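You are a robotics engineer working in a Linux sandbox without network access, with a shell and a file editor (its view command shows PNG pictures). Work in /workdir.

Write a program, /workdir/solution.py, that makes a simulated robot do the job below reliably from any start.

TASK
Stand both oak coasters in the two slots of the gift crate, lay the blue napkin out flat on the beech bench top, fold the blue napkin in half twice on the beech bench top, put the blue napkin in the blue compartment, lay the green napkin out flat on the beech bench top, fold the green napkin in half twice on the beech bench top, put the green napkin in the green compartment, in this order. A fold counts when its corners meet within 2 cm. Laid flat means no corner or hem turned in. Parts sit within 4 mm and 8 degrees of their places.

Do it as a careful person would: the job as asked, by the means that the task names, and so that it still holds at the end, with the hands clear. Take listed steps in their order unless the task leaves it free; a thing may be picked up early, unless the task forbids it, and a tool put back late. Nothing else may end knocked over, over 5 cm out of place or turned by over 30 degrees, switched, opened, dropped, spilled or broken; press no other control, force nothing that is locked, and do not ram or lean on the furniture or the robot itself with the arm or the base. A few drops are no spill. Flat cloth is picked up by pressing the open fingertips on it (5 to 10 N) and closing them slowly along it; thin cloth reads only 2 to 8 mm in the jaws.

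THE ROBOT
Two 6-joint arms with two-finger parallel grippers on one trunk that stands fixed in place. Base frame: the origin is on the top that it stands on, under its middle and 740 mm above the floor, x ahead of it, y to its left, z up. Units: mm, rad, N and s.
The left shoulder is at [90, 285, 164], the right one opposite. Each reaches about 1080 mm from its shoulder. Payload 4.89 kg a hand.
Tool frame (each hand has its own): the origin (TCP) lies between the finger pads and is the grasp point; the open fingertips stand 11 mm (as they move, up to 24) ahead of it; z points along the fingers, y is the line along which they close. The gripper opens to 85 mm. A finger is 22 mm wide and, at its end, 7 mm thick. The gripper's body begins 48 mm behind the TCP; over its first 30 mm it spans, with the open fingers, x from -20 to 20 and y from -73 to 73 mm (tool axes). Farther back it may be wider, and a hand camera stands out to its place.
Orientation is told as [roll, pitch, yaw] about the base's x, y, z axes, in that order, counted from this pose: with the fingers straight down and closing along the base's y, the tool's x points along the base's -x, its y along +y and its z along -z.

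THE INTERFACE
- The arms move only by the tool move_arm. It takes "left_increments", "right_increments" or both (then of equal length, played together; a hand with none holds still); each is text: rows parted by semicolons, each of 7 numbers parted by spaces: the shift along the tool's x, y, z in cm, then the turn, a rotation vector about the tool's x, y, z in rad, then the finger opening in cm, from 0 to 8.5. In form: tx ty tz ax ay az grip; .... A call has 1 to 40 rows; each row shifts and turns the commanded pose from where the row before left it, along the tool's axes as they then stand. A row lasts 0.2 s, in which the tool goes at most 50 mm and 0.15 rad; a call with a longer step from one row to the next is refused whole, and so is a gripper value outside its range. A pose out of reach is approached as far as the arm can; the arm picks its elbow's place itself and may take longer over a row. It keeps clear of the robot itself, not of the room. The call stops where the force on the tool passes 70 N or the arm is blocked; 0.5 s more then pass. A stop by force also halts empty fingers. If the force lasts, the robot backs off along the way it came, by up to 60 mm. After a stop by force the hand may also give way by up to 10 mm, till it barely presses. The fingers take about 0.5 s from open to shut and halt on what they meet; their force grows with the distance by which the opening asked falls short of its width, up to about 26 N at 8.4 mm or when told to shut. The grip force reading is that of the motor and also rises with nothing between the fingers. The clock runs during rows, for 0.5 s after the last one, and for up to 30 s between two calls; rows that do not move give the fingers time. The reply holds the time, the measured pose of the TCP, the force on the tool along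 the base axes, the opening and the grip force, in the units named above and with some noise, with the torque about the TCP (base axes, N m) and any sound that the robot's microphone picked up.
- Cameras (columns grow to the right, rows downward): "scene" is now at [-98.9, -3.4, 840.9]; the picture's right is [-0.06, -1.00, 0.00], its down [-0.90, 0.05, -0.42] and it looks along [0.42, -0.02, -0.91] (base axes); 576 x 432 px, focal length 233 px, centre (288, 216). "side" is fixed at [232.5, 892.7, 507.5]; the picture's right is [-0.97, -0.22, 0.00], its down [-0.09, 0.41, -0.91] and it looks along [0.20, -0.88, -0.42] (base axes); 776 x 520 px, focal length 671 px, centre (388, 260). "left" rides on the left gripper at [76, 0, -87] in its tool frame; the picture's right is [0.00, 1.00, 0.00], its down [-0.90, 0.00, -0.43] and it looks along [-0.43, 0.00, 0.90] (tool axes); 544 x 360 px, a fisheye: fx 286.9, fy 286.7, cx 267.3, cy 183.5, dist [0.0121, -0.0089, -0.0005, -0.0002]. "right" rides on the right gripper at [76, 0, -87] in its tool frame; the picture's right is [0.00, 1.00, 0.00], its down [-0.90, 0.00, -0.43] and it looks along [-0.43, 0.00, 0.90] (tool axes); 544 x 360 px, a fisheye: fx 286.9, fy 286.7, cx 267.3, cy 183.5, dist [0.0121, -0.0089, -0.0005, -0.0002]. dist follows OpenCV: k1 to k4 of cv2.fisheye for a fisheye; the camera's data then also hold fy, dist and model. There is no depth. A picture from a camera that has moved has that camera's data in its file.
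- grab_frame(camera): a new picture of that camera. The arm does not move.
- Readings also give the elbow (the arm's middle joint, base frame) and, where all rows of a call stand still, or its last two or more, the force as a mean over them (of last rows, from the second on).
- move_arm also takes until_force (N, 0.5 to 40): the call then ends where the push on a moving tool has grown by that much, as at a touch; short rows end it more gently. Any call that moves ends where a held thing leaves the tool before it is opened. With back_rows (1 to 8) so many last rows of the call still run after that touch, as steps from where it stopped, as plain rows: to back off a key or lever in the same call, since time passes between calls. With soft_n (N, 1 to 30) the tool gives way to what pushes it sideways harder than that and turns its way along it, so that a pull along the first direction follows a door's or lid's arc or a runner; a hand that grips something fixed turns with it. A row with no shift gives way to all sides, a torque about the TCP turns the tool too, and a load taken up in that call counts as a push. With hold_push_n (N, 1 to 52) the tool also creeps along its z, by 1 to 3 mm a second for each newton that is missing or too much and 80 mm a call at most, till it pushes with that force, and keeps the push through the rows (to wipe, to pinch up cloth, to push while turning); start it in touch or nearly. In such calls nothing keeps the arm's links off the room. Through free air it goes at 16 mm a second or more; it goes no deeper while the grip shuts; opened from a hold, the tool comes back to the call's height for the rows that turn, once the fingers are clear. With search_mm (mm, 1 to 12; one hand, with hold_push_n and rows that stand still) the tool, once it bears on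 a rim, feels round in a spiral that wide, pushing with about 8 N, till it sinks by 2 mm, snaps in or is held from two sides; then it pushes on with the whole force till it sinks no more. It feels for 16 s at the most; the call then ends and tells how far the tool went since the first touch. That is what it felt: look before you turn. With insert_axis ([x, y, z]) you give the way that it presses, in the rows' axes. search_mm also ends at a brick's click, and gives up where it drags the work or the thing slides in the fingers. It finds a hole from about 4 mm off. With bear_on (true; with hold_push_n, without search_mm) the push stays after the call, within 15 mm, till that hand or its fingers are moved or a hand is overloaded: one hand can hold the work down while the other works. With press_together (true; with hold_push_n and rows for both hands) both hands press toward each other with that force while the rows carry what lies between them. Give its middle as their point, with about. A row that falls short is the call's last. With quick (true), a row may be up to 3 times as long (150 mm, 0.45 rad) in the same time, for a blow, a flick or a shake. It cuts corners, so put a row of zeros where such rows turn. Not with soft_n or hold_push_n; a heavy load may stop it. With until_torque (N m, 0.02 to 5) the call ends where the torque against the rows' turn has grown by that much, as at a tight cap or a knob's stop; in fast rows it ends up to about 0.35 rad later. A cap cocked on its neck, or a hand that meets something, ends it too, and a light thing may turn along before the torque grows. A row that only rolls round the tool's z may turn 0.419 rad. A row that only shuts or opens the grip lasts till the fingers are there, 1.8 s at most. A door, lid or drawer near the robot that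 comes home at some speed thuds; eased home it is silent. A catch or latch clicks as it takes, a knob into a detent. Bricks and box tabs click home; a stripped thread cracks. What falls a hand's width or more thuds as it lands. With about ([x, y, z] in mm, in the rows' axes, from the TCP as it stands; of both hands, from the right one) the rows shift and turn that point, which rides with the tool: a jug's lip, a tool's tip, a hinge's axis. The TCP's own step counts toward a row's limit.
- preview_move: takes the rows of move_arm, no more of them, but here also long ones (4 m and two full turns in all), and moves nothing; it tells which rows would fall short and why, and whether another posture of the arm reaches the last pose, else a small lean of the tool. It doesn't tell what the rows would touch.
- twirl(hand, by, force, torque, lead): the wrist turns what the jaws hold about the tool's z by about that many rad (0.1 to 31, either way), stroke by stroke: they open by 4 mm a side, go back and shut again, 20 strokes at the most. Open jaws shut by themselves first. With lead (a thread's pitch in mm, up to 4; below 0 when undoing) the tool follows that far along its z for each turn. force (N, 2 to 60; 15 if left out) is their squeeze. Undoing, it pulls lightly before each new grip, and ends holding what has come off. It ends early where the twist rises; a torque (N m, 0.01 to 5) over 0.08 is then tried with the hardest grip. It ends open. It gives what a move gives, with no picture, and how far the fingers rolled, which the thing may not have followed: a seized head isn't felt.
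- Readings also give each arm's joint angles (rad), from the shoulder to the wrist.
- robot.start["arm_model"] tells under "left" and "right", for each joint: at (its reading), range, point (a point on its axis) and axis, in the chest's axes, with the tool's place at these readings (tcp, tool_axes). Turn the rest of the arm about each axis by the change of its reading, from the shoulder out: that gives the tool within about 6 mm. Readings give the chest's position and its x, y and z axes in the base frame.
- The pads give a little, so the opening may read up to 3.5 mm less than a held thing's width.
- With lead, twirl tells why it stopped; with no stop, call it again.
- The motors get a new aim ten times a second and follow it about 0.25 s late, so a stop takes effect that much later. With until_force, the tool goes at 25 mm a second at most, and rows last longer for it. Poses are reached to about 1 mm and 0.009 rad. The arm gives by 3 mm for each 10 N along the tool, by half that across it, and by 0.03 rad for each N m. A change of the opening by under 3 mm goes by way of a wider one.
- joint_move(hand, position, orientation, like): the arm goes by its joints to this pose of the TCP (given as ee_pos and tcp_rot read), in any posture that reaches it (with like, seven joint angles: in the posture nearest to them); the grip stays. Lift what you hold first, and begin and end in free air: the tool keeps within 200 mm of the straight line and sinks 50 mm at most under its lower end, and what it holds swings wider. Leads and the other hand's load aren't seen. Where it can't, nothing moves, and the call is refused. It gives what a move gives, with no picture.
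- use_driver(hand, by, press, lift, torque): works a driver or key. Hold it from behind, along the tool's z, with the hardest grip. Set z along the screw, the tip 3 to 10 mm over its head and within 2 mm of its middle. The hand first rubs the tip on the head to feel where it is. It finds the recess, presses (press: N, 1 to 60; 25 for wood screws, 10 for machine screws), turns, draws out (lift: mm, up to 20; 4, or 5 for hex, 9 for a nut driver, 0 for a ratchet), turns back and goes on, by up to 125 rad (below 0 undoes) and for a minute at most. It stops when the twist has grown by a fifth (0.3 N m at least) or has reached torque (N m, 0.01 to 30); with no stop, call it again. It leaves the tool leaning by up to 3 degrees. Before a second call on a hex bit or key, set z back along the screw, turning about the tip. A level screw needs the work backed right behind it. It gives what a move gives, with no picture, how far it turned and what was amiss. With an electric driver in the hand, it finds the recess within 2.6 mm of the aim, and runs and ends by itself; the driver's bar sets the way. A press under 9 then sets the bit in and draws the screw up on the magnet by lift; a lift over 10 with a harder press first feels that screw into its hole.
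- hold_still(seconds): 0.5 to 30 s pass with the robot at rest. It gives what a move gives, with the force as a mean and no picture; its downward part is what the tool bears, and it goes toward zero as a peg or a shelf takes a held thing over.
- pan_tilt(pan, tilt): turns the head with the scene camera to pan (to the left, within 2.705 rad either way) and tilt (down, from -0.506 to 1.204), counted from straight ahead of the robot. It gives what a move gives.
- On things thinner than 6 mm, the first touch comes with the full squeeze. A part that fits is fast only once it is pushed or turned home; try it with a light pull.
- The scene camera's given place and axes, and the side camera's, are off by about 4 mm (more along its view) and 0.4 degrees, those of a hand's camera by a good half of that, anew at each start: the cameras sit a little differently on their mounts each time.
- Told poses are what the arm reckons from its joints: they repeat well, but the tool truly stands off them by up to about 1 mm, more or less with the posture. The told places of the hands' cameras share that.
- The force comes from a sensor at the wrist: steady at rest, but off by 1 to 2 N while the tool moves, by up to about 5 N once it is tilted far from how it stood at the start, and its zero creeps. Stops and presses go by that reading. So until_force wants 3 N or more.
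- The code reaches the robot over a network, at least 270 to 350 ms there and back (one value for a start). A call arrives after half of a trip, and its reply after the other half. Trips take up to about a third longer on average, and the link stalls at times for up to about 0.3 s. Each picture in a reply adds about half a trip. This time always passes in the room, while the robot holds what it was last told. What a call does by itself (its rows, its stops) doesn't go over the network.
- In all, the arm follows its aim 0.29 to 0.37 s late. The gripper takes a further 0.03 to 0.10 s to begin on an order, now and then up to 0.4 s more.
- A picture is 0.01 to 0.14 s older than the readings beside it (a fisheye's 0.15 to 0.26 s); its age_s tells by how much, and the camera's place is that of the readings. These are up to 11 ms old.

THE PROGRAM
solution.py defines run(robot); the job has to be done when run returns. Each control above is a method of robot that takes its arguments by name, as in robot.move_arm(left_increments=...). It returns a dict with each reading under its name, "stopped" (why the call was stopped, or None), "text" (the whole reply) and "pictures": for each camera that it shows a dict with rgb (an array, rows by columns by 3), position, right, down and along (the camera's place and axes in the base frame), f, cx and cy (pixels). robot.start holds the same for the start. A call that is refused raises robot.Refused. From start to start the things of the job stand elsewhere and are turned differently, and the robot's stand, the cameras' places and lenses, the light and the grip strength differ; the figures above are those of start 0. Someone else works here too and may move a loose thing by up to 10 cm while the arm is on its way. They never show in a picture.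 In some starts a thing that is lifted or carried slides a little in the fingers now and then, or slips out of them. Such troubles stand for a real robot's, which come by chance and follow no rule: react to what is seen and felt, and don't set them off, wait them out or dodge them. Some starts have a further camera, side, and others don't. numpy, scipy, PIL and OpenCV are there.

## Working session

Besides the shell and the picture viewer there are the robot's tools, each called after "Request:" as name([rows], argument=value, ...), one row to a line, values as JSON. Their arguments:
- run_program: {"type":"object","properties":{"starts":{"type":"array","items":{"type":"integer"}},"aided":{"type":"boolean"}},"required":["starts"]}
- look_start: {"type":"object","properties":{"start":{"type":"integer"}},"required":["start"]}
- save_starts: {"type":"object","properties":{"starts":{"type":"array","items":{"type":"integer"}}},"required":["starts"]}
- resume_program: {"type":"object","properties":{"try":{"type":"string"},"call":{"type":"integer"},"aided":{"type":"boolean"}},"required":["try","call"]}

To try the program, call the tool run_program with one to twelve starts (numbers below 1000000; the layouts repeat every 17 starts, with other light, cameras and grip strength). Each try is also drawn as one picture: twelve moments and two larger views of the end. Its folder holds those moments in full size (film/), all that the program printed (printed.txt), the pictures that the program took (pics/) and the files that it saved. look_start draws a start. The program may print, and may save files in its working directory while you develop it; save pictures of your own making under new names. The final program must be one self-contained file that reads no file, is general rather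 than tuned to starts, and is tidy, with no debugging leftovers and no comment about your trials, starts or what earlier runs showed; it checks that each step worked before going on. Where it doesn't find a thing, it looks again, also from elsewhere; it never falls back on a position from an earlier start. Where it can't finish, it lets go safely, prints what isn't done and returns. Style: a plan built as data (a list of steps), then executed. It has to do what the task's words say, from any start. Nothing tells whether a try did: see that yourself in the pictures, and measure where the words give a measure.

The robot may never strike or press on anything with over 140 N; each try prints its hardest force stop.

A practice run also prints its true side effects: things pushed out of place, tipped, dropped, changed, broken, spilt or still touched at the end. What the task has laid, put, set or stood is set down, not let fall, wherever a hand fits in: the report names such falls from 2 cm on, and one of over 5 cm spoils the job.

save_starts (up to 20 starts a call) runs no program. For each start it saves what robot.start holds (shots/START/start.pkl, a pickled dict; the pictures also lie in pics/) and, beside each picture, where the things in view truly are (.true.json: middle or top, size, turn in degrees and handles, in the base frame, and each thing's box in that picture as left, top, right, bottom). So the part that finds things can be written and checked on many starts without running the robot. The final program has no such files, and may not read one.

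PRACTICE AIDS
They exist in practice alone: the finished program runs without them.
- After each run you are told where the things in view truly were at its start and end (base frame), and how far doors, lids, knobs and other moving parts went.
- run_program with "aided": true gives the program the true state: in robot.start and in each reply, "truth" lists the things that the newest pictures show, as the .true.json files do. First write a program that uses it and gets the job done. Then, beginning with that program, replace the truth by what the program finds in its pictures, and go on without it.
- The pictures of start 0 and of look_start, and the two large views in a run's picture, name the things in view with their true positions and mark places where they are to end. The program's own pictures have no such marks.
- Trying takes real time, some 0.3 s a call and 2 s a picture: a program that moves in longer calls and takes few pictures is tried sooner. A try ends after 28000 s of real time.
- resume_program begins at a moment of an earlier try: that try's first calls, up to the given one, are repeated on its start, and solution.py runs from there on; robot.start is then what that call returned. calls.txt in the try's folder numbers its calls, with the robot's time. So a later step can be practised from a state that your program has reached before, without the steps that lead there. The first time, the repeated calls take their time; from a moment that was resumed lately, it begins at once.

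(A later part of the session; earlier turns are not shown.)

```bash
cd /workdir; ls; ls src exp tools; wc -l src/*.py; cat src/napkin.py
```

```text
exp
pics
runs
shots
solution.py
src
src_old
start0
tools
view
exp:
common.py
e18.py
e19.py
e21.py
e22.py
e26.py
e27.py
e29.py
e38.py
e40.py
e41.py
e42.py
e43.py
var.json

src:
__pycache__
bench.py
coasters.py
dev.py
devrun.py
geo.py
kin.py
motion.py
napkin.py
plan.py
sight.py

tools:
after.py
brief.py
build.py
camerr.py
carvetest.py
cases.py
crop.py
dry.py
dry2.py
dry3.py
flat.py
flat.sh
hemtest.py
lays.py
looks.py
miderr.py
mont.py
rel.py
rigidtest.py
scans.py
scanview.py
summ.py
tops.py
  117 src/bench.py
  114 src/coasters.py
   51 src/dev.py
    9 src/devrun.py
  168 src/geo.py
   38 src/kin.py
  178 src/motion.py
  567 src/napkin.py
   68 src/plan.py
  220 src/sight.py
 1530 total
from bench import *  #src
# ---------------------------------------------------------------- handling cloth

CLOTH_HOLD = 0.3  # the least opening that tells of cloth in the jaws
HEM_DEPTH = 32.0  # how far from a hem it is pinched, so that both fingers land on the cloth

# A place to pinch: the point between the fingertips, the way into the cloth, the tool's yaw and how it leans aside.
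Grip = namedtuple("Grip", "point inward yaw splay", defaults=[np.zeros(2)])


def fingers_at(grip, shift, height, opening, lean=np.zeros(2)):
    """The pose with the fingertips over a grip's point plus a shift, their lowest edge at height, leaning that way."""
    axes = turned(grip.yaw)
    for way in (grip.splay, lean):
        axes = Rotation.from_rotvec(np.cross(UP, np.r_[way, 0])).as_matrix() @ axes
    height += np.abs(axes[2, :2]) @ [11, opening / 2 + 7]
    return Pose(np.r_[grip.point + shift, height] - axes[:, 2] * tip_ahead(opening), axes, opening)


def pressing_rows(poses):
    """Rows that change only the opening take seconds each; a slight shift along the fingers' edge keeps them short."""
    return [pose.but(by=pose.axes[:, 0] * 0.6 * (i % 2)) for i, pose in enumerate(poses)]


def hem_grips(a, b):
    """Grips for both hands near the ends of the hem from a to b, which has the cloth on its left; the nearer first."""
    along = unit(b - a)
    inward, yaw = left_of(along), nearest_angle(bearing(along), 0, np.pi)
    ends = sorted([a + 20 * along + HEM_DEPTH * inward, b - 20 * along + HEM_DEPTH * inward], key=lambda end: end @ heading(yaw))
    return {hand: Grip(end, inward, yaw) for hand, end in zip(HANDS if yaw < 0 else HANDS[::-1], ends)}


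class ClothMoves:
    """The ways in which the hands pick cloth up, carry it and lay it down."""

    def __init__(self, bench):
        self.bench, self.arms = bench, bench.arms

    def grips_now(self, hands, inward):
        aim = self.arms.aim
        return {hand: Grip(aim[hand].fingertips()[:2], inward, aim[hand].yaw(hand)) for hand in hands}

    def press_through(self, legs, press):
        """Goes through the legs, a row each, with the fingertips pressed on the bench."""
        self.arms.play({hand: pressing_rows([leg[hand] for leg in legs]) for hand in legs[0]}, hold_push_n=press)

    def pinch(self, grips, opening=40.0, press=7.0, level=0.0, clear=14.0, slide=0.0, drop=0.0):
        """Presses the open fingertips on the cloth and shuts them; with slide 1, the inner one keeps its place."""
        arms = self.arms

        def at(height, gap=opening):
            lean = drop / (max(gap, 12) + 7)
            return {hand: fingers_at(grip, grip.inward * slide * (opening - gap) / 2, height, gap, -grip.inward * lean)
                    for hand, grip in grips.items()}

        arms.route(at(125), at(level + 4 + clear))
        arms.move(at(level + 4), step=5, until_force=8)
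        short = max(arms.aim[hand].pos[2] - pose.pos[2] for hand, pose in at(level + 4).items())
        if VAR.get("feel"):  #dev
            self.press_through([at(level + 4 + short, opening)] * 12, press)  #dev
            r = arms.robot.hold_still(seconds=0.5)  #dev
            for h in grips: log("feel", h, np.round(r[h + "_wrist_force"], 1), r[h + "_ft_torque"], "tips", arms.measured(h).fingertips(), "want", at(0)[h].fingertips())  #dev
        gaps = [opening] * 7 + list(np.linspace(opening, 0, 9)) + [0, 0]
        self.press_through([at(level + 4 + short, gap) for gap in gaps], press)
        say(arms, "pinched", COLOUR[0], grips)  #dev
        arms.holding = {hand: CLOTH_HOLD for hand in grips if arms.opening(hand) > CLOTH_HOLD}
        return len(arms.holding) == len(grips)

    def unpinch(self, grips, opening=44.0, slide=0.0, level=0.0, lean=0.0):
        """Presses the fingertips down and opens them, which draws the cloth between them flat."""
        def at(gap):
            return {hand: fingers_at(grip, -grip.inward * slide * gap / 2, level + 4, gap, grip.inward * lean)
                    for hand, grip in grips.items()}

        self.arms.holding.clear()
        self.arms.move(at(0), step=8)
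        self.press_through([at(gap) for gap in [0] * 5 + list(np.linspace(0, opening, 12)) + [opening] * 2], 4)
        say(self.arms, "unpinched", COLOUR[0], grips)  #dev
        self.lift_off(grips)

    def stroke_out(self, hand, grip, reach):
        """Pins the cloth with one finger and sweeps the other one out over a corner that is turned in."""
        self.arms.route({hand: fingers_at(grip, 0, 130, 0), OTHER[hand]: parked(OTHER[hand])}, {hand: fingers_at(grip, 0, 25, 0)})
        self.unpinch({hand: grip}, reach, slide=1.0)

    def lift_off(self, hands):
        aim = self.arms.aim
        self.arms.move({hand: aim[hand].but(by=15 * UP) for hand in hands}, step=5)
        self.arms.route({hand: aim[hand].but(z=130) for hand in hands})

    def stretch(self, left, right):
        """Presses a hand on each of two opposite hems and draws them apart till the cloth between lies smooth."""
        out, slack = unit(left - right), max(SIDE - length(left - right), 0)
        cramped = [max(290 - length(point - ARM_BASE[hand]), 0) for hand, point in zip(HANDS, (left, right))]
        lean = out * (cramped[1] - cramped[0]) / 220
        grips = {"left": Grip(left - 4 * out, -out, bearing(-out), lean),
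                 "right": Grip(right + 4 * out, out, bearing(out), lean)}

        def at(gone, height):
            return {hand: fingers_at(grip, -grip.inward * gone, height, 50) for hand, grip in grips.items()}

        self.arms.route(at(0, 110), at(0, 25))
        self.arms.move(at(0, 4), step=7)
        self.press_through([at(part * (slack / 2 + 5), 4) for part in np.clip(np.arange(-5, 10) / 7, 0, 1)], 5)
        self.lift_off(HANDS)

    def release(self, hands, way):
        """Lets go, and strokes the cloth that stood in the jaws down along way with the trailing finger."""
        grips = self.grips_now(hands, -way)

        def at(gone, height, gap):
            return {hand: fingers_at(grip, way * gone, height, gap) for hand, grip in grips.items()}

        self.arms.holding.clear()
        self.arms.move(at(1, 8, 12), at(2, 8, 24), at(4, 7, 32), at(14, 5, 32), at(35, 4, 32), at(33, 30, 32), step=9)
        self.arms.route(at(10, 110, 50))

    def draw_taut(self, most):
        """Moves the hands apart till the cloth between them pulls."""
        aim = self.arms.aim
        out = unit((aim["left"].pos - aim["right"].pos) * [1, 1, 0])
        self.arms.move({hand: aim[hand].but(by=out * OUTWARD[hand] * most / 2) for hand in HANDS}, step=3, until_force=3)
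        say(self.arms, "taut", COLOUR[0])  #dev

    def hang(self, holder):
        """Holds the napkin up in front of the other hand."""
        arms, taker = self.arms, OTHER[holder]
        middle = mid_yaw(holder, hang_pose(holder).pos)
        high = hang_pose(holder, np.clip(arms.aim[holder].yaw(holder), middle - 2.7, middle + 2.7))
        arms.route({holder: arms.aim[holder].but(z=380)}, {holder: high, taker: halfway(taker)}, {taker: lookout(taker)})

    def scan(self, holder, colour):
        """Turns the hanging napkin before the other hand's camera; gives the points of its body."""
        arms, taker = self.arms, OTHER[holder]
        first = arms.aim[holder].yaw(holder)
        way = 1.0 if first < mid_yaw(holder, arms.aim[holder].pos) else -1.0
        shots = []
        for k in range(6):
            arms.route({holder: hang_pose(holder, first + way * k * np.pi / 6)})
            view, hold = self.bench.look(taker), arms.measured(holder)
            shots.append((view, silhouette(view, self.bench.backdrops[taker], colour),
                          hold.pos - TIP * UP, hold.yaw(holder)))
        return carve(shots)

    def take_hem(self, holder, body, face):
        """The other hand takes the hanging napkin by a hem, on the side that brings this face of it underneath."""
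        arms, taker, bite = self.arms, OTHER[holder], 25.0
        low = body[:, 2].min()
        tip = body[body[:, 2] < low + 6]
        tip = tip[np.linalg.norm(tip - tip[tip[:, 2].argmin()], axis=1) < 25].mean(0)[:2]

        def layer(rise):
            flat = body[np.abs(body[:, 2] - low - rise) < 4.5, :2]
            return flat[np.linalg.norm(flat - tip, axis=1) < 1.2 * rise + 15]

        rise = float(np.clip(-low - 205, 50, 80))
        cut, spine = layer(rise), tip * (1 + rise / low)
        if not len(cut) or not len(layer(40)):
            return False
        look = lookout(taker)
        ahead, axis = heading(look.yaw(taker)), fit_line(layer(40))[1]
        middle, now = mid_yaw(holder, arms.aim[holder].pos), arms.aim[holder].yaw(holder)
        options = []
        for out in (axis, -axis):
            reach = (cut - spine) @ out
            edge = cut[reach > reach.max() - bite].mean(0)
            edge += out * (reach.max() - 4 - (edge - spine) @ out)
            yaw = nearest_angle(bearing(-ahead) - bearing(out), middle)
            cost = abs(yaw - now) * 4 - min(reach.max(), 65) - 100 * OUTWARD[taker] * cross(out, face)
            cost += 1000 * (abs(yaw - middle) > 2.9)
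            options.append((cost, yaw, edge - out * bite))
        _, yaw, spot = min(options, key=lambda option: option[0])
        log("take: length %.0f" % -low, "tip", tip, "spot", spot, "costs", [round(o[0]) for o in options], "cross %.2f" % cross(axis, face))  #dev
        hold = hang_pose(holder, yaw)
        target = hold.fingertips() + spin(yaw) @ np.r_[spot, low + rise]
        grip = Pose(target - look.axes[:, 2] * (TIP - 4), look.axes, OPEN)
        ready = grip.but(by=-np.r_[ahead, 0] * ((grip.pos - look.pos)[:2] @ ahead))
        arms.route({holder: hold, taker: ready})
        arms.route({taker: grip}, step=25)
        arms.move({taker: grip.but(grip=0)})
        say(arms, "taken", COLOUR[0])  #dev
        if arms.opening(taker) > CLOTH_HOLD:
            arms.holding[taker] = CLOTH_HOLD
        else:
            arms.route({taker: look})
        return taker in arms.holding

    def spread_and_lay(self, holder):
        """Brings both hands level, draws the napkin taut and drags it on to the bench, toward the robot."""
        arms, taker, way = self.arms, OTHER[holder], heading(np.pi)
        span = length(arms.aim[holder].fingertips() - arms.aim[taker].fingertips()) - 30
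        places = {hand: [372, 20 * OUTWARD[holder] + span / 2 * OUTWARD[hand], 320] for hand in HANDS}
        yaws = {taker: -np.pi / 2 * OUTWARD[taker]}
        swung = arms.aim[holder].yaw(holder) + yaws[taker] - lookout(taker).yaw(taker)
        middle = mid_yaw(holder, places[holder])
        yaws[holder] = np.clip(swung, middle - 2.5, middle + 2.5)
        arms.route({hand: Pose(places[hand], turned(yaws[hand]), 0) for hand in HANDS}, step=35, turn=0.12)
        self.draw_taut(90)
        grips = self.grips_now(HANDS, -way)

        def at(gone, height):
            return {hand: fingers_at(grip, way * gone, height, 0) for hand, grip in grips.items()}

        arms.route(at(0, 225), step=35)
        arms.move(at(12, 200), at(65, 180), at(210, 35), at(235, 8), step=18)
        self.release(HANDS, way)
        return way

    def lay_by_hem(self, grips):
        """Lifts the napkin by the hem that is pinched and drags it on to the bench, along the crate."""
        arms = self.arms
        near, far = grips.values()
        middle, half = (near.point + far.point) / 2, length(far.point - near.point) / 2 - 4
        way = np.array([0.0, np.sign(cross(near.inward, heading(near.yaw)))])
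        goal = np.array([WORK_SPOT[0] - 3, -160 * way[1]])

        def swung(part, z):
            frame = Place(middle + (goal - middle) * part ** np.array([0.6, 2.0]), near.yaw * (1 - part))
            return {hand: Pose([*frame.at([x, 0]), z], turned(frame.yaw), 0) for hand, x in zip(grips, (-half, half))}

        arms.route(swung(0, 250), step=35)
        arms.move(*[swung(part, 265) for part in ramp(max(abs(near.yaw) / 0.13, length(goal - middle) / 25, 7))])
        self.draw_taut(30)
        taut = self.grips_now(HANDS, -way)

        def at(gone, height):
            return {hand: fingers_at(grip, way * gone, height, 0) for hand, grip in taut.items()}

        arms.move(at(0, 223), at(30, 203), at(110, 173), at(280, 40), at(298, 30), at(288, 4), step=16)
        say(arms, "down", COLOUR[0])  #dev
        self.unpinch(self.grips_now(HANDS, -way), slide=1.0)
        return way

    def drape(self, grips, path, level, lean):
        """Lays what hangs from the grips down along a path of (way gone, height, share of the lean); lets go."""
        def at(gone, height, share=1.0, gap=0.0):
            return {hand: fingers_at(grip, grip.inward * gone, level + height, gap, grip.inward * lean * share)
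                    for hand, grip in grips.items()}

        self.arms.route(at(*path[0]), step=20)
        say(self.arms, "lifted", COLOUR[0], grips)  #dev
        self.arms.move(*[at(*point) for point in path[1:]], at(0, 4.5), step=12)
        say(self.arms, "down", COLOUR[0], grips)  #dev
        self.arms.holding.clear()
        self.arms.move(at(1, 4, gap=12), at(3, 4, gap=24), at(3 + 40 * lean, 30, gap=28), step=8)
        self.arms.route(at(3 + 55 * lean, 125, 0, 40))

    def halve(self, grips, end):
        """Lifts the line that halves the napkin and lays both halves down together, with that line at end."""
        self.arms.route({hand: fingers_at(grip, 0, 135, 0) for hand, grip in grips.items()}, step=20)
        ends = {hand: grip._replace(point=grip.point + grip.inward * ((end - grip.point) @ grip.inward))
                for hand, grip in grips.items()}
        self.drape(ends, [(-205, 140, 0), (-195, 114, 0), (-110, 88, 0.33), (-30, 25, 1)], 0.0, 0.5)

    def turn_over(self, starts, ends, depth):
        """Carries the pinched end of a napkin over to its other end, lets go and pushes the pleat over."""
        def at(part, height, lean=0.0, gap=0.0, beyond=0.0):
            blend = {hand: Grip(*[a + (b - a) * part for a, b in zip(starts[hand], ends[hand])]) for hand in starts}
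            return {hand: fingers_at(grip, grip.inward * beyond, height + VAR["ridge"] * (hand == "right") * part, gap, grip.inward * lean)
                    for hand, grip in blend.items()}
< truncated lines 337-374 >
..., 0.0]), -way, 0.0)
            arms.route({holder: arms.aim[holder].but(z=max(arms.aim[holder].pos[2], 380))},
                       {holder: fingers_at(grip, -140 * way, 355, 0)})
            arms.move(*[{holder: fingers_at(grip, way * y, z, 0)} for y, z in ((-120, 270), (120, 8))], step=20)
            self.release([holder], way)


# ---------------------------------------------------------------- the napkins

class Napkin:
    """One napkin on its way from a heap to its compartment."""

    def __init__(self, moves, colour):
        self.moves, self.bench, self.arms, self.colour = moves, moves.bench, moves.arms, colour
        self.side = "left" if COMPARTMENT_Y[colour] > 0 else "right"
        self.outline = None  # as last seen; None once it may have moved
        self.handled = False
        self.held_side = np.zeros(2)  # the side by which it was last laid down is a fold more often than a hem
        self.hem_lays = 0  # since it was last shaken out
        self.stretched = False  # since it was last laid down
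        self.strokes = 0  # since it was last laid down
        self.misses = []  # places where a pinch caught nothing

    def look_at(self, spot):
        """The patch of its colour that is nearest to a spot, seen from above that spot."""
        hand = "left" if spot[1] > -130 else "right"
        place = np.minimum(spot + [42, 0], [560, np.inf])
        place = ARM_BASE[hand] + unit(place - ARM_BASE[hand]) * max(length(place - ARM_BASE[hand]), 300)
        self.arms.route({hand: Pose([*place, 300], turned(0, 0.15), OPEN), OTHER[hand]: parked(OTHER[hand])})
        view = self.bench.look(hand)
        mask = colour_mask(view, self.colour, zoom=2)
        view.blank(mask, self.bench.compartment(self.colour), (COMPARTMENT + 4,) * 2, [RIM_TOP], zoom=2)
        found = [outline for outline in patches(view, mask, self.colour, 3.0)
                 if 60 < outline.middle[0] < 720 and abs(outline.middle[1] - self.bench.crate.middle[1]) < 600
                 and min(length(outline.middle - base) for base in ARM_BASE.values()) > 170]
        return max(found, key=lambda outline: outline.depth(spot), default=None)

    def look_round(self, spot):
        for _ in range(3):
            outline = self.look_at(spot)
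            if outline is None or length(outline.middle - spot) < 50:
                break
            spot = outline.middle
        return outline

    def find(self):
        beside = np.array([0, 280 * OUTWARD[self.side]])
        outline = self.look_round(WORK_SPOT if self.handled else self.bench.crate.at(beside))
        if outline is None:
            crate = self.bench.look_at_crate()
            outline = self.bench.contents(self.colour)
            for spot in (crate.at(beside), WORK_SPOT, crate.middle, crate.at(-beside)):
                outline = outline or self.look_round(spot)
        if outline is None:
            raise Trouble(f"the {self.colour} napkin is not to be seen")
        return outline

    def seen(self):
        if self.outline is None:
            COLOUR[0] = self.colour + " napkin"  #dev
            self.outline = self.find()
            q = self.outline.quad()  #dev
            say(self.arms, "seen area %.2f quad %s sides %s dents %s" % (self.outline.area / SIDE ** 2, q.round().astype(int).tolist(), side_lengths(q).round(), self.outline.dents(q).round()), COLOUR[0], [])  #dev
        return self.outline

    def take_in_hand(self):
        """The outline to work by, which is out of date from then on."""
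        outline, self.outline = self.seen(), None
        return outline

    def have_room(self, grips, opening=40.0):
        return all(self.bench.has_room(hand, grip.point, grip.yaw, opening) for hand, grip in grips.items())

    def pinch(self, grips, **options):
        """Pinches with each hand, or else smooths the pleats out again."""
        if not self.moves.pinch(grips, **options):
            self.misses += [grip.point for grip in grips.values()]
            self.moves.unpinch(grips)
            raise Trouble("the pinch did not catch the cloth")
        self.handled, self.stretched, self.strokes, self.misses = True, False, 0, []

    def missed_near(self, point):
        return sum(length(point - miss) < 20 for miss in self.misses)

    # laying it out

    def best_tip(self, outline):
        """The hand and the grip for the most corner-like tip of the outline, or else for any part of the cloth."""
        places = [(corner.doubt + rank, corner.tip + corner.inward * inset, corner.inward, bearing(corner.inward) + turn)
                  for corner in outline.corners() for rank, inset, turn in ((0, VAR["inset"], np.pi / 2), (0.7, 22, 0))]
        for corner in outline.corners() if VAR["hem_tip"] else []:
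            for way in (1, -1):
                a, along, rough = fit_line(outline.stretch(corner.index + 14 * way - 11, corner.index + 14 * way + 11))
                point = a + along * ((corner.tip - a) @ along + way * VAR["hem_tip"]) + 13 * left_of(along)
                places.append((corner.doubt + rough / 3 - 1, point, left_of(along), bearing(along)))
        inside = grid(*[np.arange(low, high, 15.0) for low, high in zip(outline.points.min(0), outline.points.max(0))])
        places += [(30 - outline.depth(point) / 5, point, unit(outline.middle - point), self.bench.crate.yaw + turn)
                   for point in inside.reshape(-1, 2) if outline.depth(point) > 6 for turn in (0, np.pi / 2)]
        options = []
        for cost, point, inward, across in places:
            for hand in HANDS:
                middle = mid_yaw(hand, point)
                for yaw in nearest_angle(across + np.array([0, np.pi]), middle):
                    worry = 10 * self.missed_near(point) + abs(yaw - middle) / 20 - OUTWARD[hand] * point[1] / 1000
                    options.append((cost + worry, hand, Grip(point, inward, yaw)))
        for _, hand, grip in sorted(options, key=lambda option: option[0]):
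            if OUTWARD[hand] * grip.point[1] > -160 and self.have_room({hand: grip}):
                log("tip %.1f" % _, hand, grip.point, "yaw %.2f" % grip.yaw)  #dev
                return hand, grip
        raise Trouble(f"there is no room to pinch the {self.colour} napkin")

    def best_hem(self, outline, square):
        """Grips for the stretch of the outline that is most surely a free hem; None if none is sure enough."""
        if square:
            corners = outline.quad()
            hems = [((dent + abs(SIDE - length(b - a)) / 2) / 5, a, b)
                    for dent, (a, b) in zip(outline.dents(corners), sides(corners))]
        else:
            hems = outline.hems()
        options = []
        for doubt, a, b in hems:
            grips = hem_grips(a, b)
            doubt += (3 if square else 12) * max(cross(self.held_side, unit(b - a)) - 0.5, 0)
            doubt += 4 * sum(self.missed_near(grip.point) for grip in grips.values())
            if doubt < 7.5 and self.have_room(grips):
                options.append((doubt, grips))
        log("hems", [(round(float(d), 1), [g.point.round().tolist() for g in gs.values()]) for d, gs in sorted(options, key=lambda o: o[0])[:2]], "square" * int(square), "lays", self.hem_lays)  #dev
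        return min(options, key=lambda option: option[0])[1] if options else None

    def shake_out(self, outline):
        """Hangs the napkin up by a tip, takes a hem with the other hand and lays it down spread between the two."""
        holder, grip = self.best_tip(outline)
        self.arms.route({OTHER[holder]: parked(OTHER[holder])})
        self.pinch({holder: grip}, level=2.0, clear=60.0)
        self.hem_lays = 0
        self.moves.hang(holder)
        upper_face = heading(bearing(grip.inward) - grip.yaw)
        for _ in range(3):
            body = self.moves.scan(holder, self.colour)
            if len(body) and self.moves.take_hem(holder, body, upper_face):
                self.held_side = self.moves.spread_and_lay(holder)
                return
        raise Trouble("the second hand did not catch the hanging napkin")

    def smooth(self, corners):
        far_left, near_left, near_right, far_right = facing(corners, heading(np.pi / 2))
        self.stretched = True
        for part in (0.16, 0.84):
            self.moves.stretch(near_left + (far_left - near_left) * part, near_right + (far_right - near_right) * part)

    def stroke_corner(self, corner, inward, dent):
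        """Tells whether a hand could reach the corner."""
        depth = float(np.clip(2 * dent + 20, 45, 95))
        point, reach = corner + inward * depth, min(depth, OPEN)
        self.strokes += 1
        for hand in HANDS if point[1] > 0 else HANDS[::-1]:
            yaw = nearest_angle(bearing(inward) + np.pi / 2, mid_yaw(hand, point), np.pi)
            if self.bench.has_room(hand, point - inward * reach / 2, yaw, reach):
                log("STROKE", hand, corner, "dent %.0f" % dent)  #dev
                self.moves.stroke_out(hand, Grip(point, inward, yaw), reach)
                return True
        return False

    def open_up(self):
        """One round of laying out: smoothing it, laying it by a hem if one lies free, or else shaking it out."""
        outline = self.take_in_hand()
        corners = outline.quad()
        spans = side_lengths(corners)
        square = outline.area > 0.76 * SIDE ** 2 and spans.min() > SIDE - 65 and spans.max() < SIDE + 20
        if square and self.hem_lays and self.is_squarely_placed(corners):
            if not self.stretched:
                log("SMOOTH")  #dev
                return self.smooth(corners)
            worst = min(corners, key=outline.depth)
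            dent = -outline.depth(worst)
            if dent > 7 and self.strokes < 2 and self.stroke_corner(worst, unit(corners.mean(0) - worst), dent):
                return
        grips = self.best_hem(outline, square) if self.hem_lays < 3 else None
        if grips is None:
            return self.shake_out(outline)
        self.pinch(grips)
        self.hem_lays += 1
        self.held_side = self.moves.lay_by_hem(grips)

    def is_squarely_placed(self, corners):
        grips = self.first_fold(corners)
        return abs(grips["left"].yaw) < 0.3 and abs(corners.mean(0)[1]) < 90 and self.have_room(grips)

    def is_flat(self):
        outline = self.seen()
        corners = outline.quad()
        spans = side_lengths(corners)
        return (self.stretched and spans.min() > SIDE - 16 and spans.max() < SIDE + 12 and outline.area > 0.94 * SIDE ** 2
                and outline.dents(corners).max() < 8 and self.is_squarely_placed(corners))

    # folding it

    @staticmethod
    def first_fold(corners):
        """Grips on the line that halves the flat napkin from near to far."""
        a, b, c, d = facing(corners, heading(np.pi / 2))
        near, far = (b + c) / 2, (a + d) / 2
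        along = unit(far - near)
        way, yaw = -left_of(along), bearing(along)
        return {"left": Grip(near + 22 * along, way, yaw), "right": Grip(far - 22 * along, way, yaw)}

    @staticmethod
    def end_grips(corner, inward, width, depth):
        """Grips for both hands, side by side, on an end of the halved napkin; its open corner is on the left."""
        along = left_of(inward)
        return {"left": Grip(corner + depth * inward - VAR["side"] * along, inward, bearing(-along), VAR["splay"][0] * along),
                "right": Grip(corner + depth * inward - (width - 22) * along, inward, bearing(along), -VAR["splay"][1] * along)}

    def fold_once(self):
        grips = self.first_fold(self.take_in_hand().quad())
        self.pinch(grips)
        self.moves.halve(grips, np.array([WORK_SPOT[0], -42.0]))

    def fold_again(self):
        far_other, far_corner, corner, other = facing(self.take_in_hand().quad(), heading(0))
        width, opening = length(corner - other), VAR["open2"]
        depth = VAR["flap"] + opening
        inward, back = left_of(unit(other - corner)), left_of(unit(far_other - far_corner))
        log("near corner", corner, "far", far_corner, "width %.0f" % width)  #dev
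        self.pinch(self.end_grips(corner, inward, width, depth - opening / 2), opening=opening, press=VAR["press2"], level=2.0, slide=1.0)
        tell(self.arms, "gripped", ["left"])  #dev
        self.moves.turn_over(self.end_grips(corner, inward, width, depth),
                             self.end_grips(far_corner, back, width - 2, VAR["beyond"] - depth), depth)
        self.far_end = far_corner, back, width

    def iron(self):
        corner, way, width = self.far_end
        grips = self.end_grips(corner, way, width, -VAR["sweep"] + 2)
        grips = {hand: grip._replace(inward=-grip.inward) for hand, grip in grips.items()}
        self.arms.route(*[{hand: fingers_at(grip, 0, z, 0) for hand, grip in grips.items()} for z in (130, 30)])
        self.moves.unpinch(grips, VAR["sweep"] - 4, slide=1.0, level=7.0)

    def is_halved(self):
        outline = self.seen()
        corners = facing(outline.quad(), heading(-np.pi / 2))
        excess = side_lengths(corners) - np.tile([SIDE, SIDE / 2 - 2], 2)
        return excess.min() > -10 and excess.max() < 11 and outline.dents(corners).max() < 12

    def is_quartered(self):
        outline = self.seen()
        corners = outline.quad()
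        excess = side_lengths(corners) - SIDE / 2
        return excess.min() > -8 and excess.max() < 10 and outline.dents(corners).max() < 10

    # putting it away

    def stow(self):
        """Takes the folded napkin by the middle of its last fold and lays it into its compartment."""
        hand, home, bite = self.side, self.bench.compartment(self.colour), VAR["bite"]
        _, _, left, right = facing(self.take_in_hand().quad(), heading(0))
        inward, opening = left_of(unit(right - left)), bite + 10
        yaw = -OUTWARD[hand] * np.pi / 2
        grip = Grip((left + right) / 2 + (bite - opening / 2) * inward + VAR["toward"] * unit(right - left), inward, bearing(inward) + yaw)
        self.arms.route({OTHER[hand]: parked(OTHER[hand])})
        self.pinch({hand: grip}, opening=opening, press=VAR["press3"], level=0.0, clear=25.0, slide=1.0, drop=VAR["drop"])
        tell(self.arms, "regripped", [hand])  #dev
        self.moves.carry_into(hand, grip._replace(point=grip.point + inward * opening / 2),
                              Grip(home.at([bite - VAR["home"], -VAR["toward"]]), heading(home.yaw), home.yaw + yaw))

    def is_stowed(self):
        """Whether it lies in its compartment, still as small as a napkin that is folded twice."""
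        self.bench.look_at_crate()
        self.outline, contents = None, self.bench.contents(self.colour)
        if contents: say(self.arms, "contents area %.0f box %s at %s" % (contents.area, side_lengths(contents.box()).round(), self.bench.compartment(self.colour).local(contents.middle).round()), COLOUR[0], [])  #dev
        return contents is not None and contents.area > 6000 and side_lengths(contents.box()).max() < 175
```

```bash
cd /workdir; cat src/geo.py src/motion.py
```

```text
"""Packs the gift crate: two coasters into its slots, two napkins laid out, folded twice and put away.

Lengths are in mm and angles in rad, in the robot's base frame.
"""
import re
from collections import namedtuple
from functools import partial

import cv2
import numpy as np
from scipy import ndimage
from scipy.spatial.transform import Rotation

SIDE = 250.0  # of a napkin
CRATE = np.array([90.0, 198.0])  # half its length and width
COMPARTMENT = 84.0  # half its side
COMPARTMENT_Y = {"green": 108.0, "blue": -108.0}
SLOT_Y = 12.25
RIM_TOP, FLOOR_TOP = 36.0, 6.0
COASTER_TOP = 98.0  # as it stands in its holder
WORK_SPOT = np.array([230.0, 0.0])  # the stretch of bench before the crate that both hands reach
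UP = np.array([0.0, 0.0, 1.0])


class Trouble(Exception):
    """A step did not go as planned."""


# ---------------------------------------------------------------- geometry

def length(v):
    return float(np.linalg.norm(v))


def unit(v):
    return v / max(length(v), 1e-9)


def heading(angle):
    return np.array([np.cos(angle), np.sin(angle)])


def bearing(v):
    return float(np.arctan2(v[1], v[0]))


def left_of(v):
    return np.array([-v[1], v[0]])


def cross(a, b):
    return a[..., 0] * b[..., 1] - a[..., 1] * b[..., 0]


def nearest_angle(angle, middle, period=2 * np.pi):
    return (angle - middle + period / 2) % period - period / 2 + middle


def spin(angle):
    return Rotation.from_euler("z", angle).as_matrix()


def degrees_within(most, step):
    return np.radians(np.arange(-most, most + step / 2, step))


def grid(*marks):
    return np.stack(np.meshgrid(*marks, indexing="ij"), -1)


def meeting(a, u, b, v):
    """Where the line through a along u meets that through b along v."""
    return a + u * cross(b - a, v) / (cross(u, v) or 1e-9)


def fit_line(points):
    """A point on the best line, its direction from the first point to the last, and the scatter about it."""
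    middle = points.mean(0)
    _, spread, axes = np.linalg.svd(points - middle, full_matrices=False)
    return middle, axes[0] * np.sign(axes[0] @ (points[-1] - points[0]) + 1e-9), spread[-1] / np.sqrt(len(points))


def sides(corners):
    return list(zip(corners, np.roll(corners, -1, 0)))


def side_lengths(corners):
    return np.array([length(b - a) for a, b in sides(corners)])


def facing(corners, way):
    """The corners in an order that begins with the two of the side that faces that way."""
    return np.roll(corners, -int(np.argmax([(a + b) @ way for a, b in sides(corners)])), 0)


class Place:
    """A middle and a turn on the bench; score tells how well a picture bore it out."""

    def __init__(self, middle, yaw, score=0.0):
        self.middle, self.yaw, self.score = np.array(middle, float), float(yaw), score
        self.axes = np.array([heading(yaw), left_of(heading(yaw))])

    def at(self, points):
        return self.middle + np.asarray(points, float) @ self.axes

    def local(self, points):
        return (np.asarray(points, float) - self.middle) @ self.axes.T

    def clearance(self, points, half):
        """How far the nearest of the points stays outside a box that is centred here."""
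        return (np.abs(self.local(points)) - half).max(-1).min()


class View:
    """A picture with its camera's place and lens."""

    def __init__(self, picture):
        self.rgb = np.ascontiguousarray(picture["rgb"])
        self.pos = np.array(picture["position"], float)
        u, _, vt = np.linalg.svd(np.array([picture["right"], picture["down"], picture["along"]], float))
        self.axes = u @ vt
        self.f = np.array([picture["f"], picture.get("fy", picture["f"])], float)
        self.c = np.array([picture["cx"], picture["cy"]], float)
        self.dist = np.array(picture["dist"], float) if picture.get("model") == "fisheye" else None

    def bend(self, theta):
        t2, k = theta * theta, self.dist
        return theta * (1 + t2 * (k[0] + t2 * (k[1] + t2 * (k[2] + t2 * k[3]))))

    def project(self, points):
        q = (np.asarray(points, float) - self.pos) @ self.axes.T
        if self.dist is None:
            xy = q[..., :2] / np.maximum(q[..., 2:], 1e-3)
        else:
            r = np.maximum(np.linalg.norm(q[..., :2], axis=-1, keepdims=True), 1e-9)
            xy = q[..., :2] / r * self.bend(np.minimum(np.arctan2(r, q[..., 2:]), 1.5))
        return xy * self.f + self.c

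    def rays(self, pixels):
        xy = (np.asarray(pixels, float) - self.c) / self.f
        if self.dist is None:
            d = np.concatenate([xy, np.ones_like(xy[..., :1])], -1)
        else:
            r = np.maximum(np.linalg.norm(xy, axis=-1, keepdims=True), 1e-9)
            theta = r.copy()
            for _ in range(6):
                theta += r - self.bend(theta)
            d = np.concatenate([xy / r * np.sin(theta), np.cos(theta)], -1)
        d = d @ self.axes
        return d / np.linalg.norm(d, axis=-1, keepdims=True)

    def on_level(self, pixels, z):
        """The points of the level z that these pixels show."""
        d = self.rays(pixels)
        return (self.pos + d * ((z - self.pos[2]) / np.minimum(d[..., 2:], -1e-3)))[..., :2]

    def pixels(self, points, z):
        return self.project(np.concatenate([points, np.full_like(points[..., :1], z)], -1))

    def sample(self, image, points, z):
        """An image's values at a grid of points on the level z; zero where the camera does not see them."""
        return cv2.remap(image, self.pixels(points, z).astype(np.float32), None, cv2.INTER_LINEAR)

    def blank(self, image, place, half, levels, zoom=1):
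        """Clears the part of an image, enlarged by zoom, that shows a box."""
        points = place.at(grid(*[np.linspace(-h, h, 9) for h in half]).reshape(-1, 2))
        pixels = np.concatenate([self.pixels(points, z) for z in levels])
        cv2.fillConvexPoly(image, cv2.convexHull(np.round(pixels * zoom).astype(np.int32)), 0)
from geo import *  #src
# ---------------------------------------------------------------- moving the arms

HANDS = ("left", "right")
OUTWARD = {"left": 1.0, "right": -1.0}
OTHER = {"left": "right", "right": "left"}
ARM_BASE = {hand: np.array([60.0, 420.0 * OUTWARD[hand]]) for hand in HANDS}
FINGERS_DOWN = np.diag([-1.0, 1.0, -1.0])
OPEN = 85.0
TIP = 24.0  # how far the shut fingertips stand ahead of the TCP


def turned(yaw=0.0, pitch=0.0, roll=0.0):
    """Tool axes for an orientation as the robot tells it."""
    return Rotation.from_euler("xyz", [roll, pitch, yaw]).as_matrix() @ FINGERS_DOWN


def turn_between(a, b):
    return Rotation.from_matrix(a.T @ b).as_rotvec()


def tip_ahead(opening):
    """How far the fingertips stand ahead of the TCP."""
    return np.sqrt(56.8 ** 2 - (opening / 2 - 5.4) ** 2) - 32.0


def mid_yaw(hand, pos):
    """The yaw at which the last wrist joint is in the middle of its range, with the tool upright at pos."""
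    reach = np.asarray(pos)[:2] - ARM_BASE[hand]
    return bearing(reach) + OUTWARD[hand] * np.arcsin(min(127.0 / length(reach), 1.0))


def ramp(rows):
    """Parts of a way, for a move that speeds up and slows down and needs so many rows at full speed."""
    speeds = np.ones(int(np.ceil(rows)) + 1)
    speeds[[0, -1]] = 0.5
    return np.cumsum(speeds) / speeds.sum()


class Pose:
    """A tool pose with a finger opening."""

    def __init__(self, pos, axes, grip):
        self.pos, self.axes, self.grip = np.array(pos, float), axes, float(grip)

    def but(self, by=0.0, z=None, axes=None, grip=None):
        new = Pose(self.pos + by, self.axes if axes is None else axes, self.grip if grip is None else grip)
        if z is not None:
            new.pos[2] = z
        return new

    def spun(self, angle):
        return self.but(axes=spin(angle) @ self.axes)

    def toward(self, other, part):
        turn = Rotation.from_rotvec(turn_between(self.axes, other.axes) * part).as_matrix()
        return Pose(self.pos + (other.pos - self.pos) * part, self.axes @ turn,
                    self.grip + (other.grip - self.grip) * part)

    def yaw(self, hand):
        """The yaw, unwrapped to lie within the range of that hand's wrist."""
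        return nearest_angle(bearing(-self.axes[:, 0]), mid_yaw(hand, self.pos))

    def fingertips(self):
        return self.pos + self.axes[:, 2] * tip_ahead(self.grip)


def parked(hand):
    return Pose([330, 290 * OUTWARD[hand], 300], turned(-0.8 * OUTWARD[hand]), OPEN)


def halfway(hand):
    """A pose between an upright tool and one that looks across to the other hand."""
    return Pose([330, 150 * OUTWARD[hand], 310], turned(-1.08 * OUTWARD[hand], -0.5), OPEN)


def rows_text(start, poses):
    rows = []
    for pose in poses:
        shift = start.axes.T @ (pose.pos - start.pos) / 10
        values = [*shift, *turn_between(start.axes, pose.axes), np.clip(pose.grip, 0, OPEN) / 10]
        rows.append(" ".join(f"{value:.5f}" for value in values))
        start = pose
    return ";".join(rows)


def straight_tracks(start, goals, step, turn):
    """Even rows from the start poses to the goals."""
    count = int(np.ceil(max(max(length(goal.pos - start[hand].pos) / step, 1e-6,
                                length(turn_between(start[hand].axes, goal.axes)) / turn)
                            for hand, goal in goals.items())))
    return {hand: [start[hand].toward(goal, (i + 1) / count) for i in range(count)] for hand, goal in goals.items()}


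def gentle_tracks(start, goals, step, turn):
    """Rows that begin and end slowly and turn each wrist the way round that its range allows."""
    ways, count = {}, 2
    for hand, goal in goals.items():
        swing = goal.yaw(hand) - start[hand].yaw(hand)
        unswung = goal.spun(-swing)
        ways[hand] = (unswung, swing)
        angle = np.hypot(swing, length(turn_between(start[hand].axes, unswung.axes)))
        count = max(count, length(goal.pos - start[hand].pos) / step, angle / turn)
    return {hand: [start[hand].toward(unswung, part).spun(swing * part) for part in ramp(count)]
            for hand, (unswung, swing) in ways.items()}


class Arms:
    """Both arms, moved by absolute poses. A leg is a dict that gives a pose for each hand that moves."""

    def __init__(self, robot):
        self.robot, self.reply = robot, robot.start
        self.aim = {hand: self.measured(hand) for hand in HANDS}
        self.holding = {}  # for each hand that holds something, the opening below which it has lost it

    def opening(self, hand):
        return self.reply[hand + "_opening"]

    def measured(self, hand):
        roll, pitch, yaw = self.reply[hand + "_tcp_rot"]
        return Pose(self.reply[hand + "_ee_pos"], turned(yaw, pitch, roll), min(self.opening(hand), OPEN))

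    def play(self, tracks, **options):
        """Sends one pose a row for each hand named; tells whether a touch that was watched for ended it."""
        count = len(next(iter(tracks.values())))
        for first in range(0, count, 40):
            part = {hand: track[first:first + 40] for hand, track in tracks.items()}
            texts = {hand + "_increments": rows_text(self.aim[hand], part[hand]) for hand in part}
            self.reply = self.robot.move_arm(**texts, **options)
            stop = self.reply["stopped"]
            for hand in part:
                aim, now = part[hand][-1], self.measured(hand)
                astray = length(now.pos - aim.pos) > 8 or length(turn_between(now.axes, aim.axes)) > 0.05
                if astray and not stop and "hold_push_n" not in options: log("ASTRAY", hand, aim.pos, now.pos, self.reply["text"][:200])  #dev
                self.aim[hand] = now.but(grip=aim.grip) if stop or astray or "hold_push_n" in options else aim
            if stop and "until_force" not in options: log("STOP", stop)  #dev
            self.check_holds()
            if stop and "left the tool" in stop:
                done = first + int(re.search(r"\d+|$", stop).group() or 1)
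                rest = [{hand: track[i] for hand, track in tracks.items()} for i in range(done, count)]
                return bool(rest) and self.move(*rest, **options)
            if stop and "until_force" not in options:
                raise Trouble(stop)
            if stop:
                return True
        return False

    def check_holds(self):
        lost = [hand for hand, least in self.holding.items() if self.opening(hand) < least]
        for hand in lost:
            del self.holding[hand]
        if lost:
            raise Trouble(f"the {lost[0]} hand lost its hold")

    def follow(self, legs, make_tracks, step, turn, options):
        hands = [hand for hand in HANDS if any(hand in leg for leg in legs)]
        last, tracks = dict(self.aim), {hand: [] for hand in hands}
        for leg in legs:
            part = make_tracks(last, {hand: leg.get(hand, last[hand]) for hand in hands}, step, turn)
            for hand in hands:
                tracks[hand] += part[hand]
                last[hand] = part[hand][-1]
        return self.play(tracks, **options)

    def move(self, *legs, step=45.0, turn=0.14, **options):
        """Goes through the legs at an even pace of at most step mm a row."""
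        return self.follow(legs, straight_tracks, step, turn, options)

    def route(self, *legs, step=45.0, turn=0.14, **options):
        """Goes through the legs and slows down at the end of each."""
        return self.follow(legs, gentle_tracks, step, turn, options)

    def park(self, hands=HANDS):
        """Opens these hands a little, lifts them clear and takes them aside."""
        eased = {hand: self.aim[hand].but(grip=max(self.opening(hand), 18)) for hand in hands}
        lifted = {hand: pose.but(z=max(pose.pos[2], 220)) for hand, pose in eased.items()}
        upright = {hand: halfway(hand) for hand in hands if self.aim[hand].axes[2, 2] > -0.8}
        self.route(eased, lifted, upright, {hand: parked(hand) for hand in hands})
```

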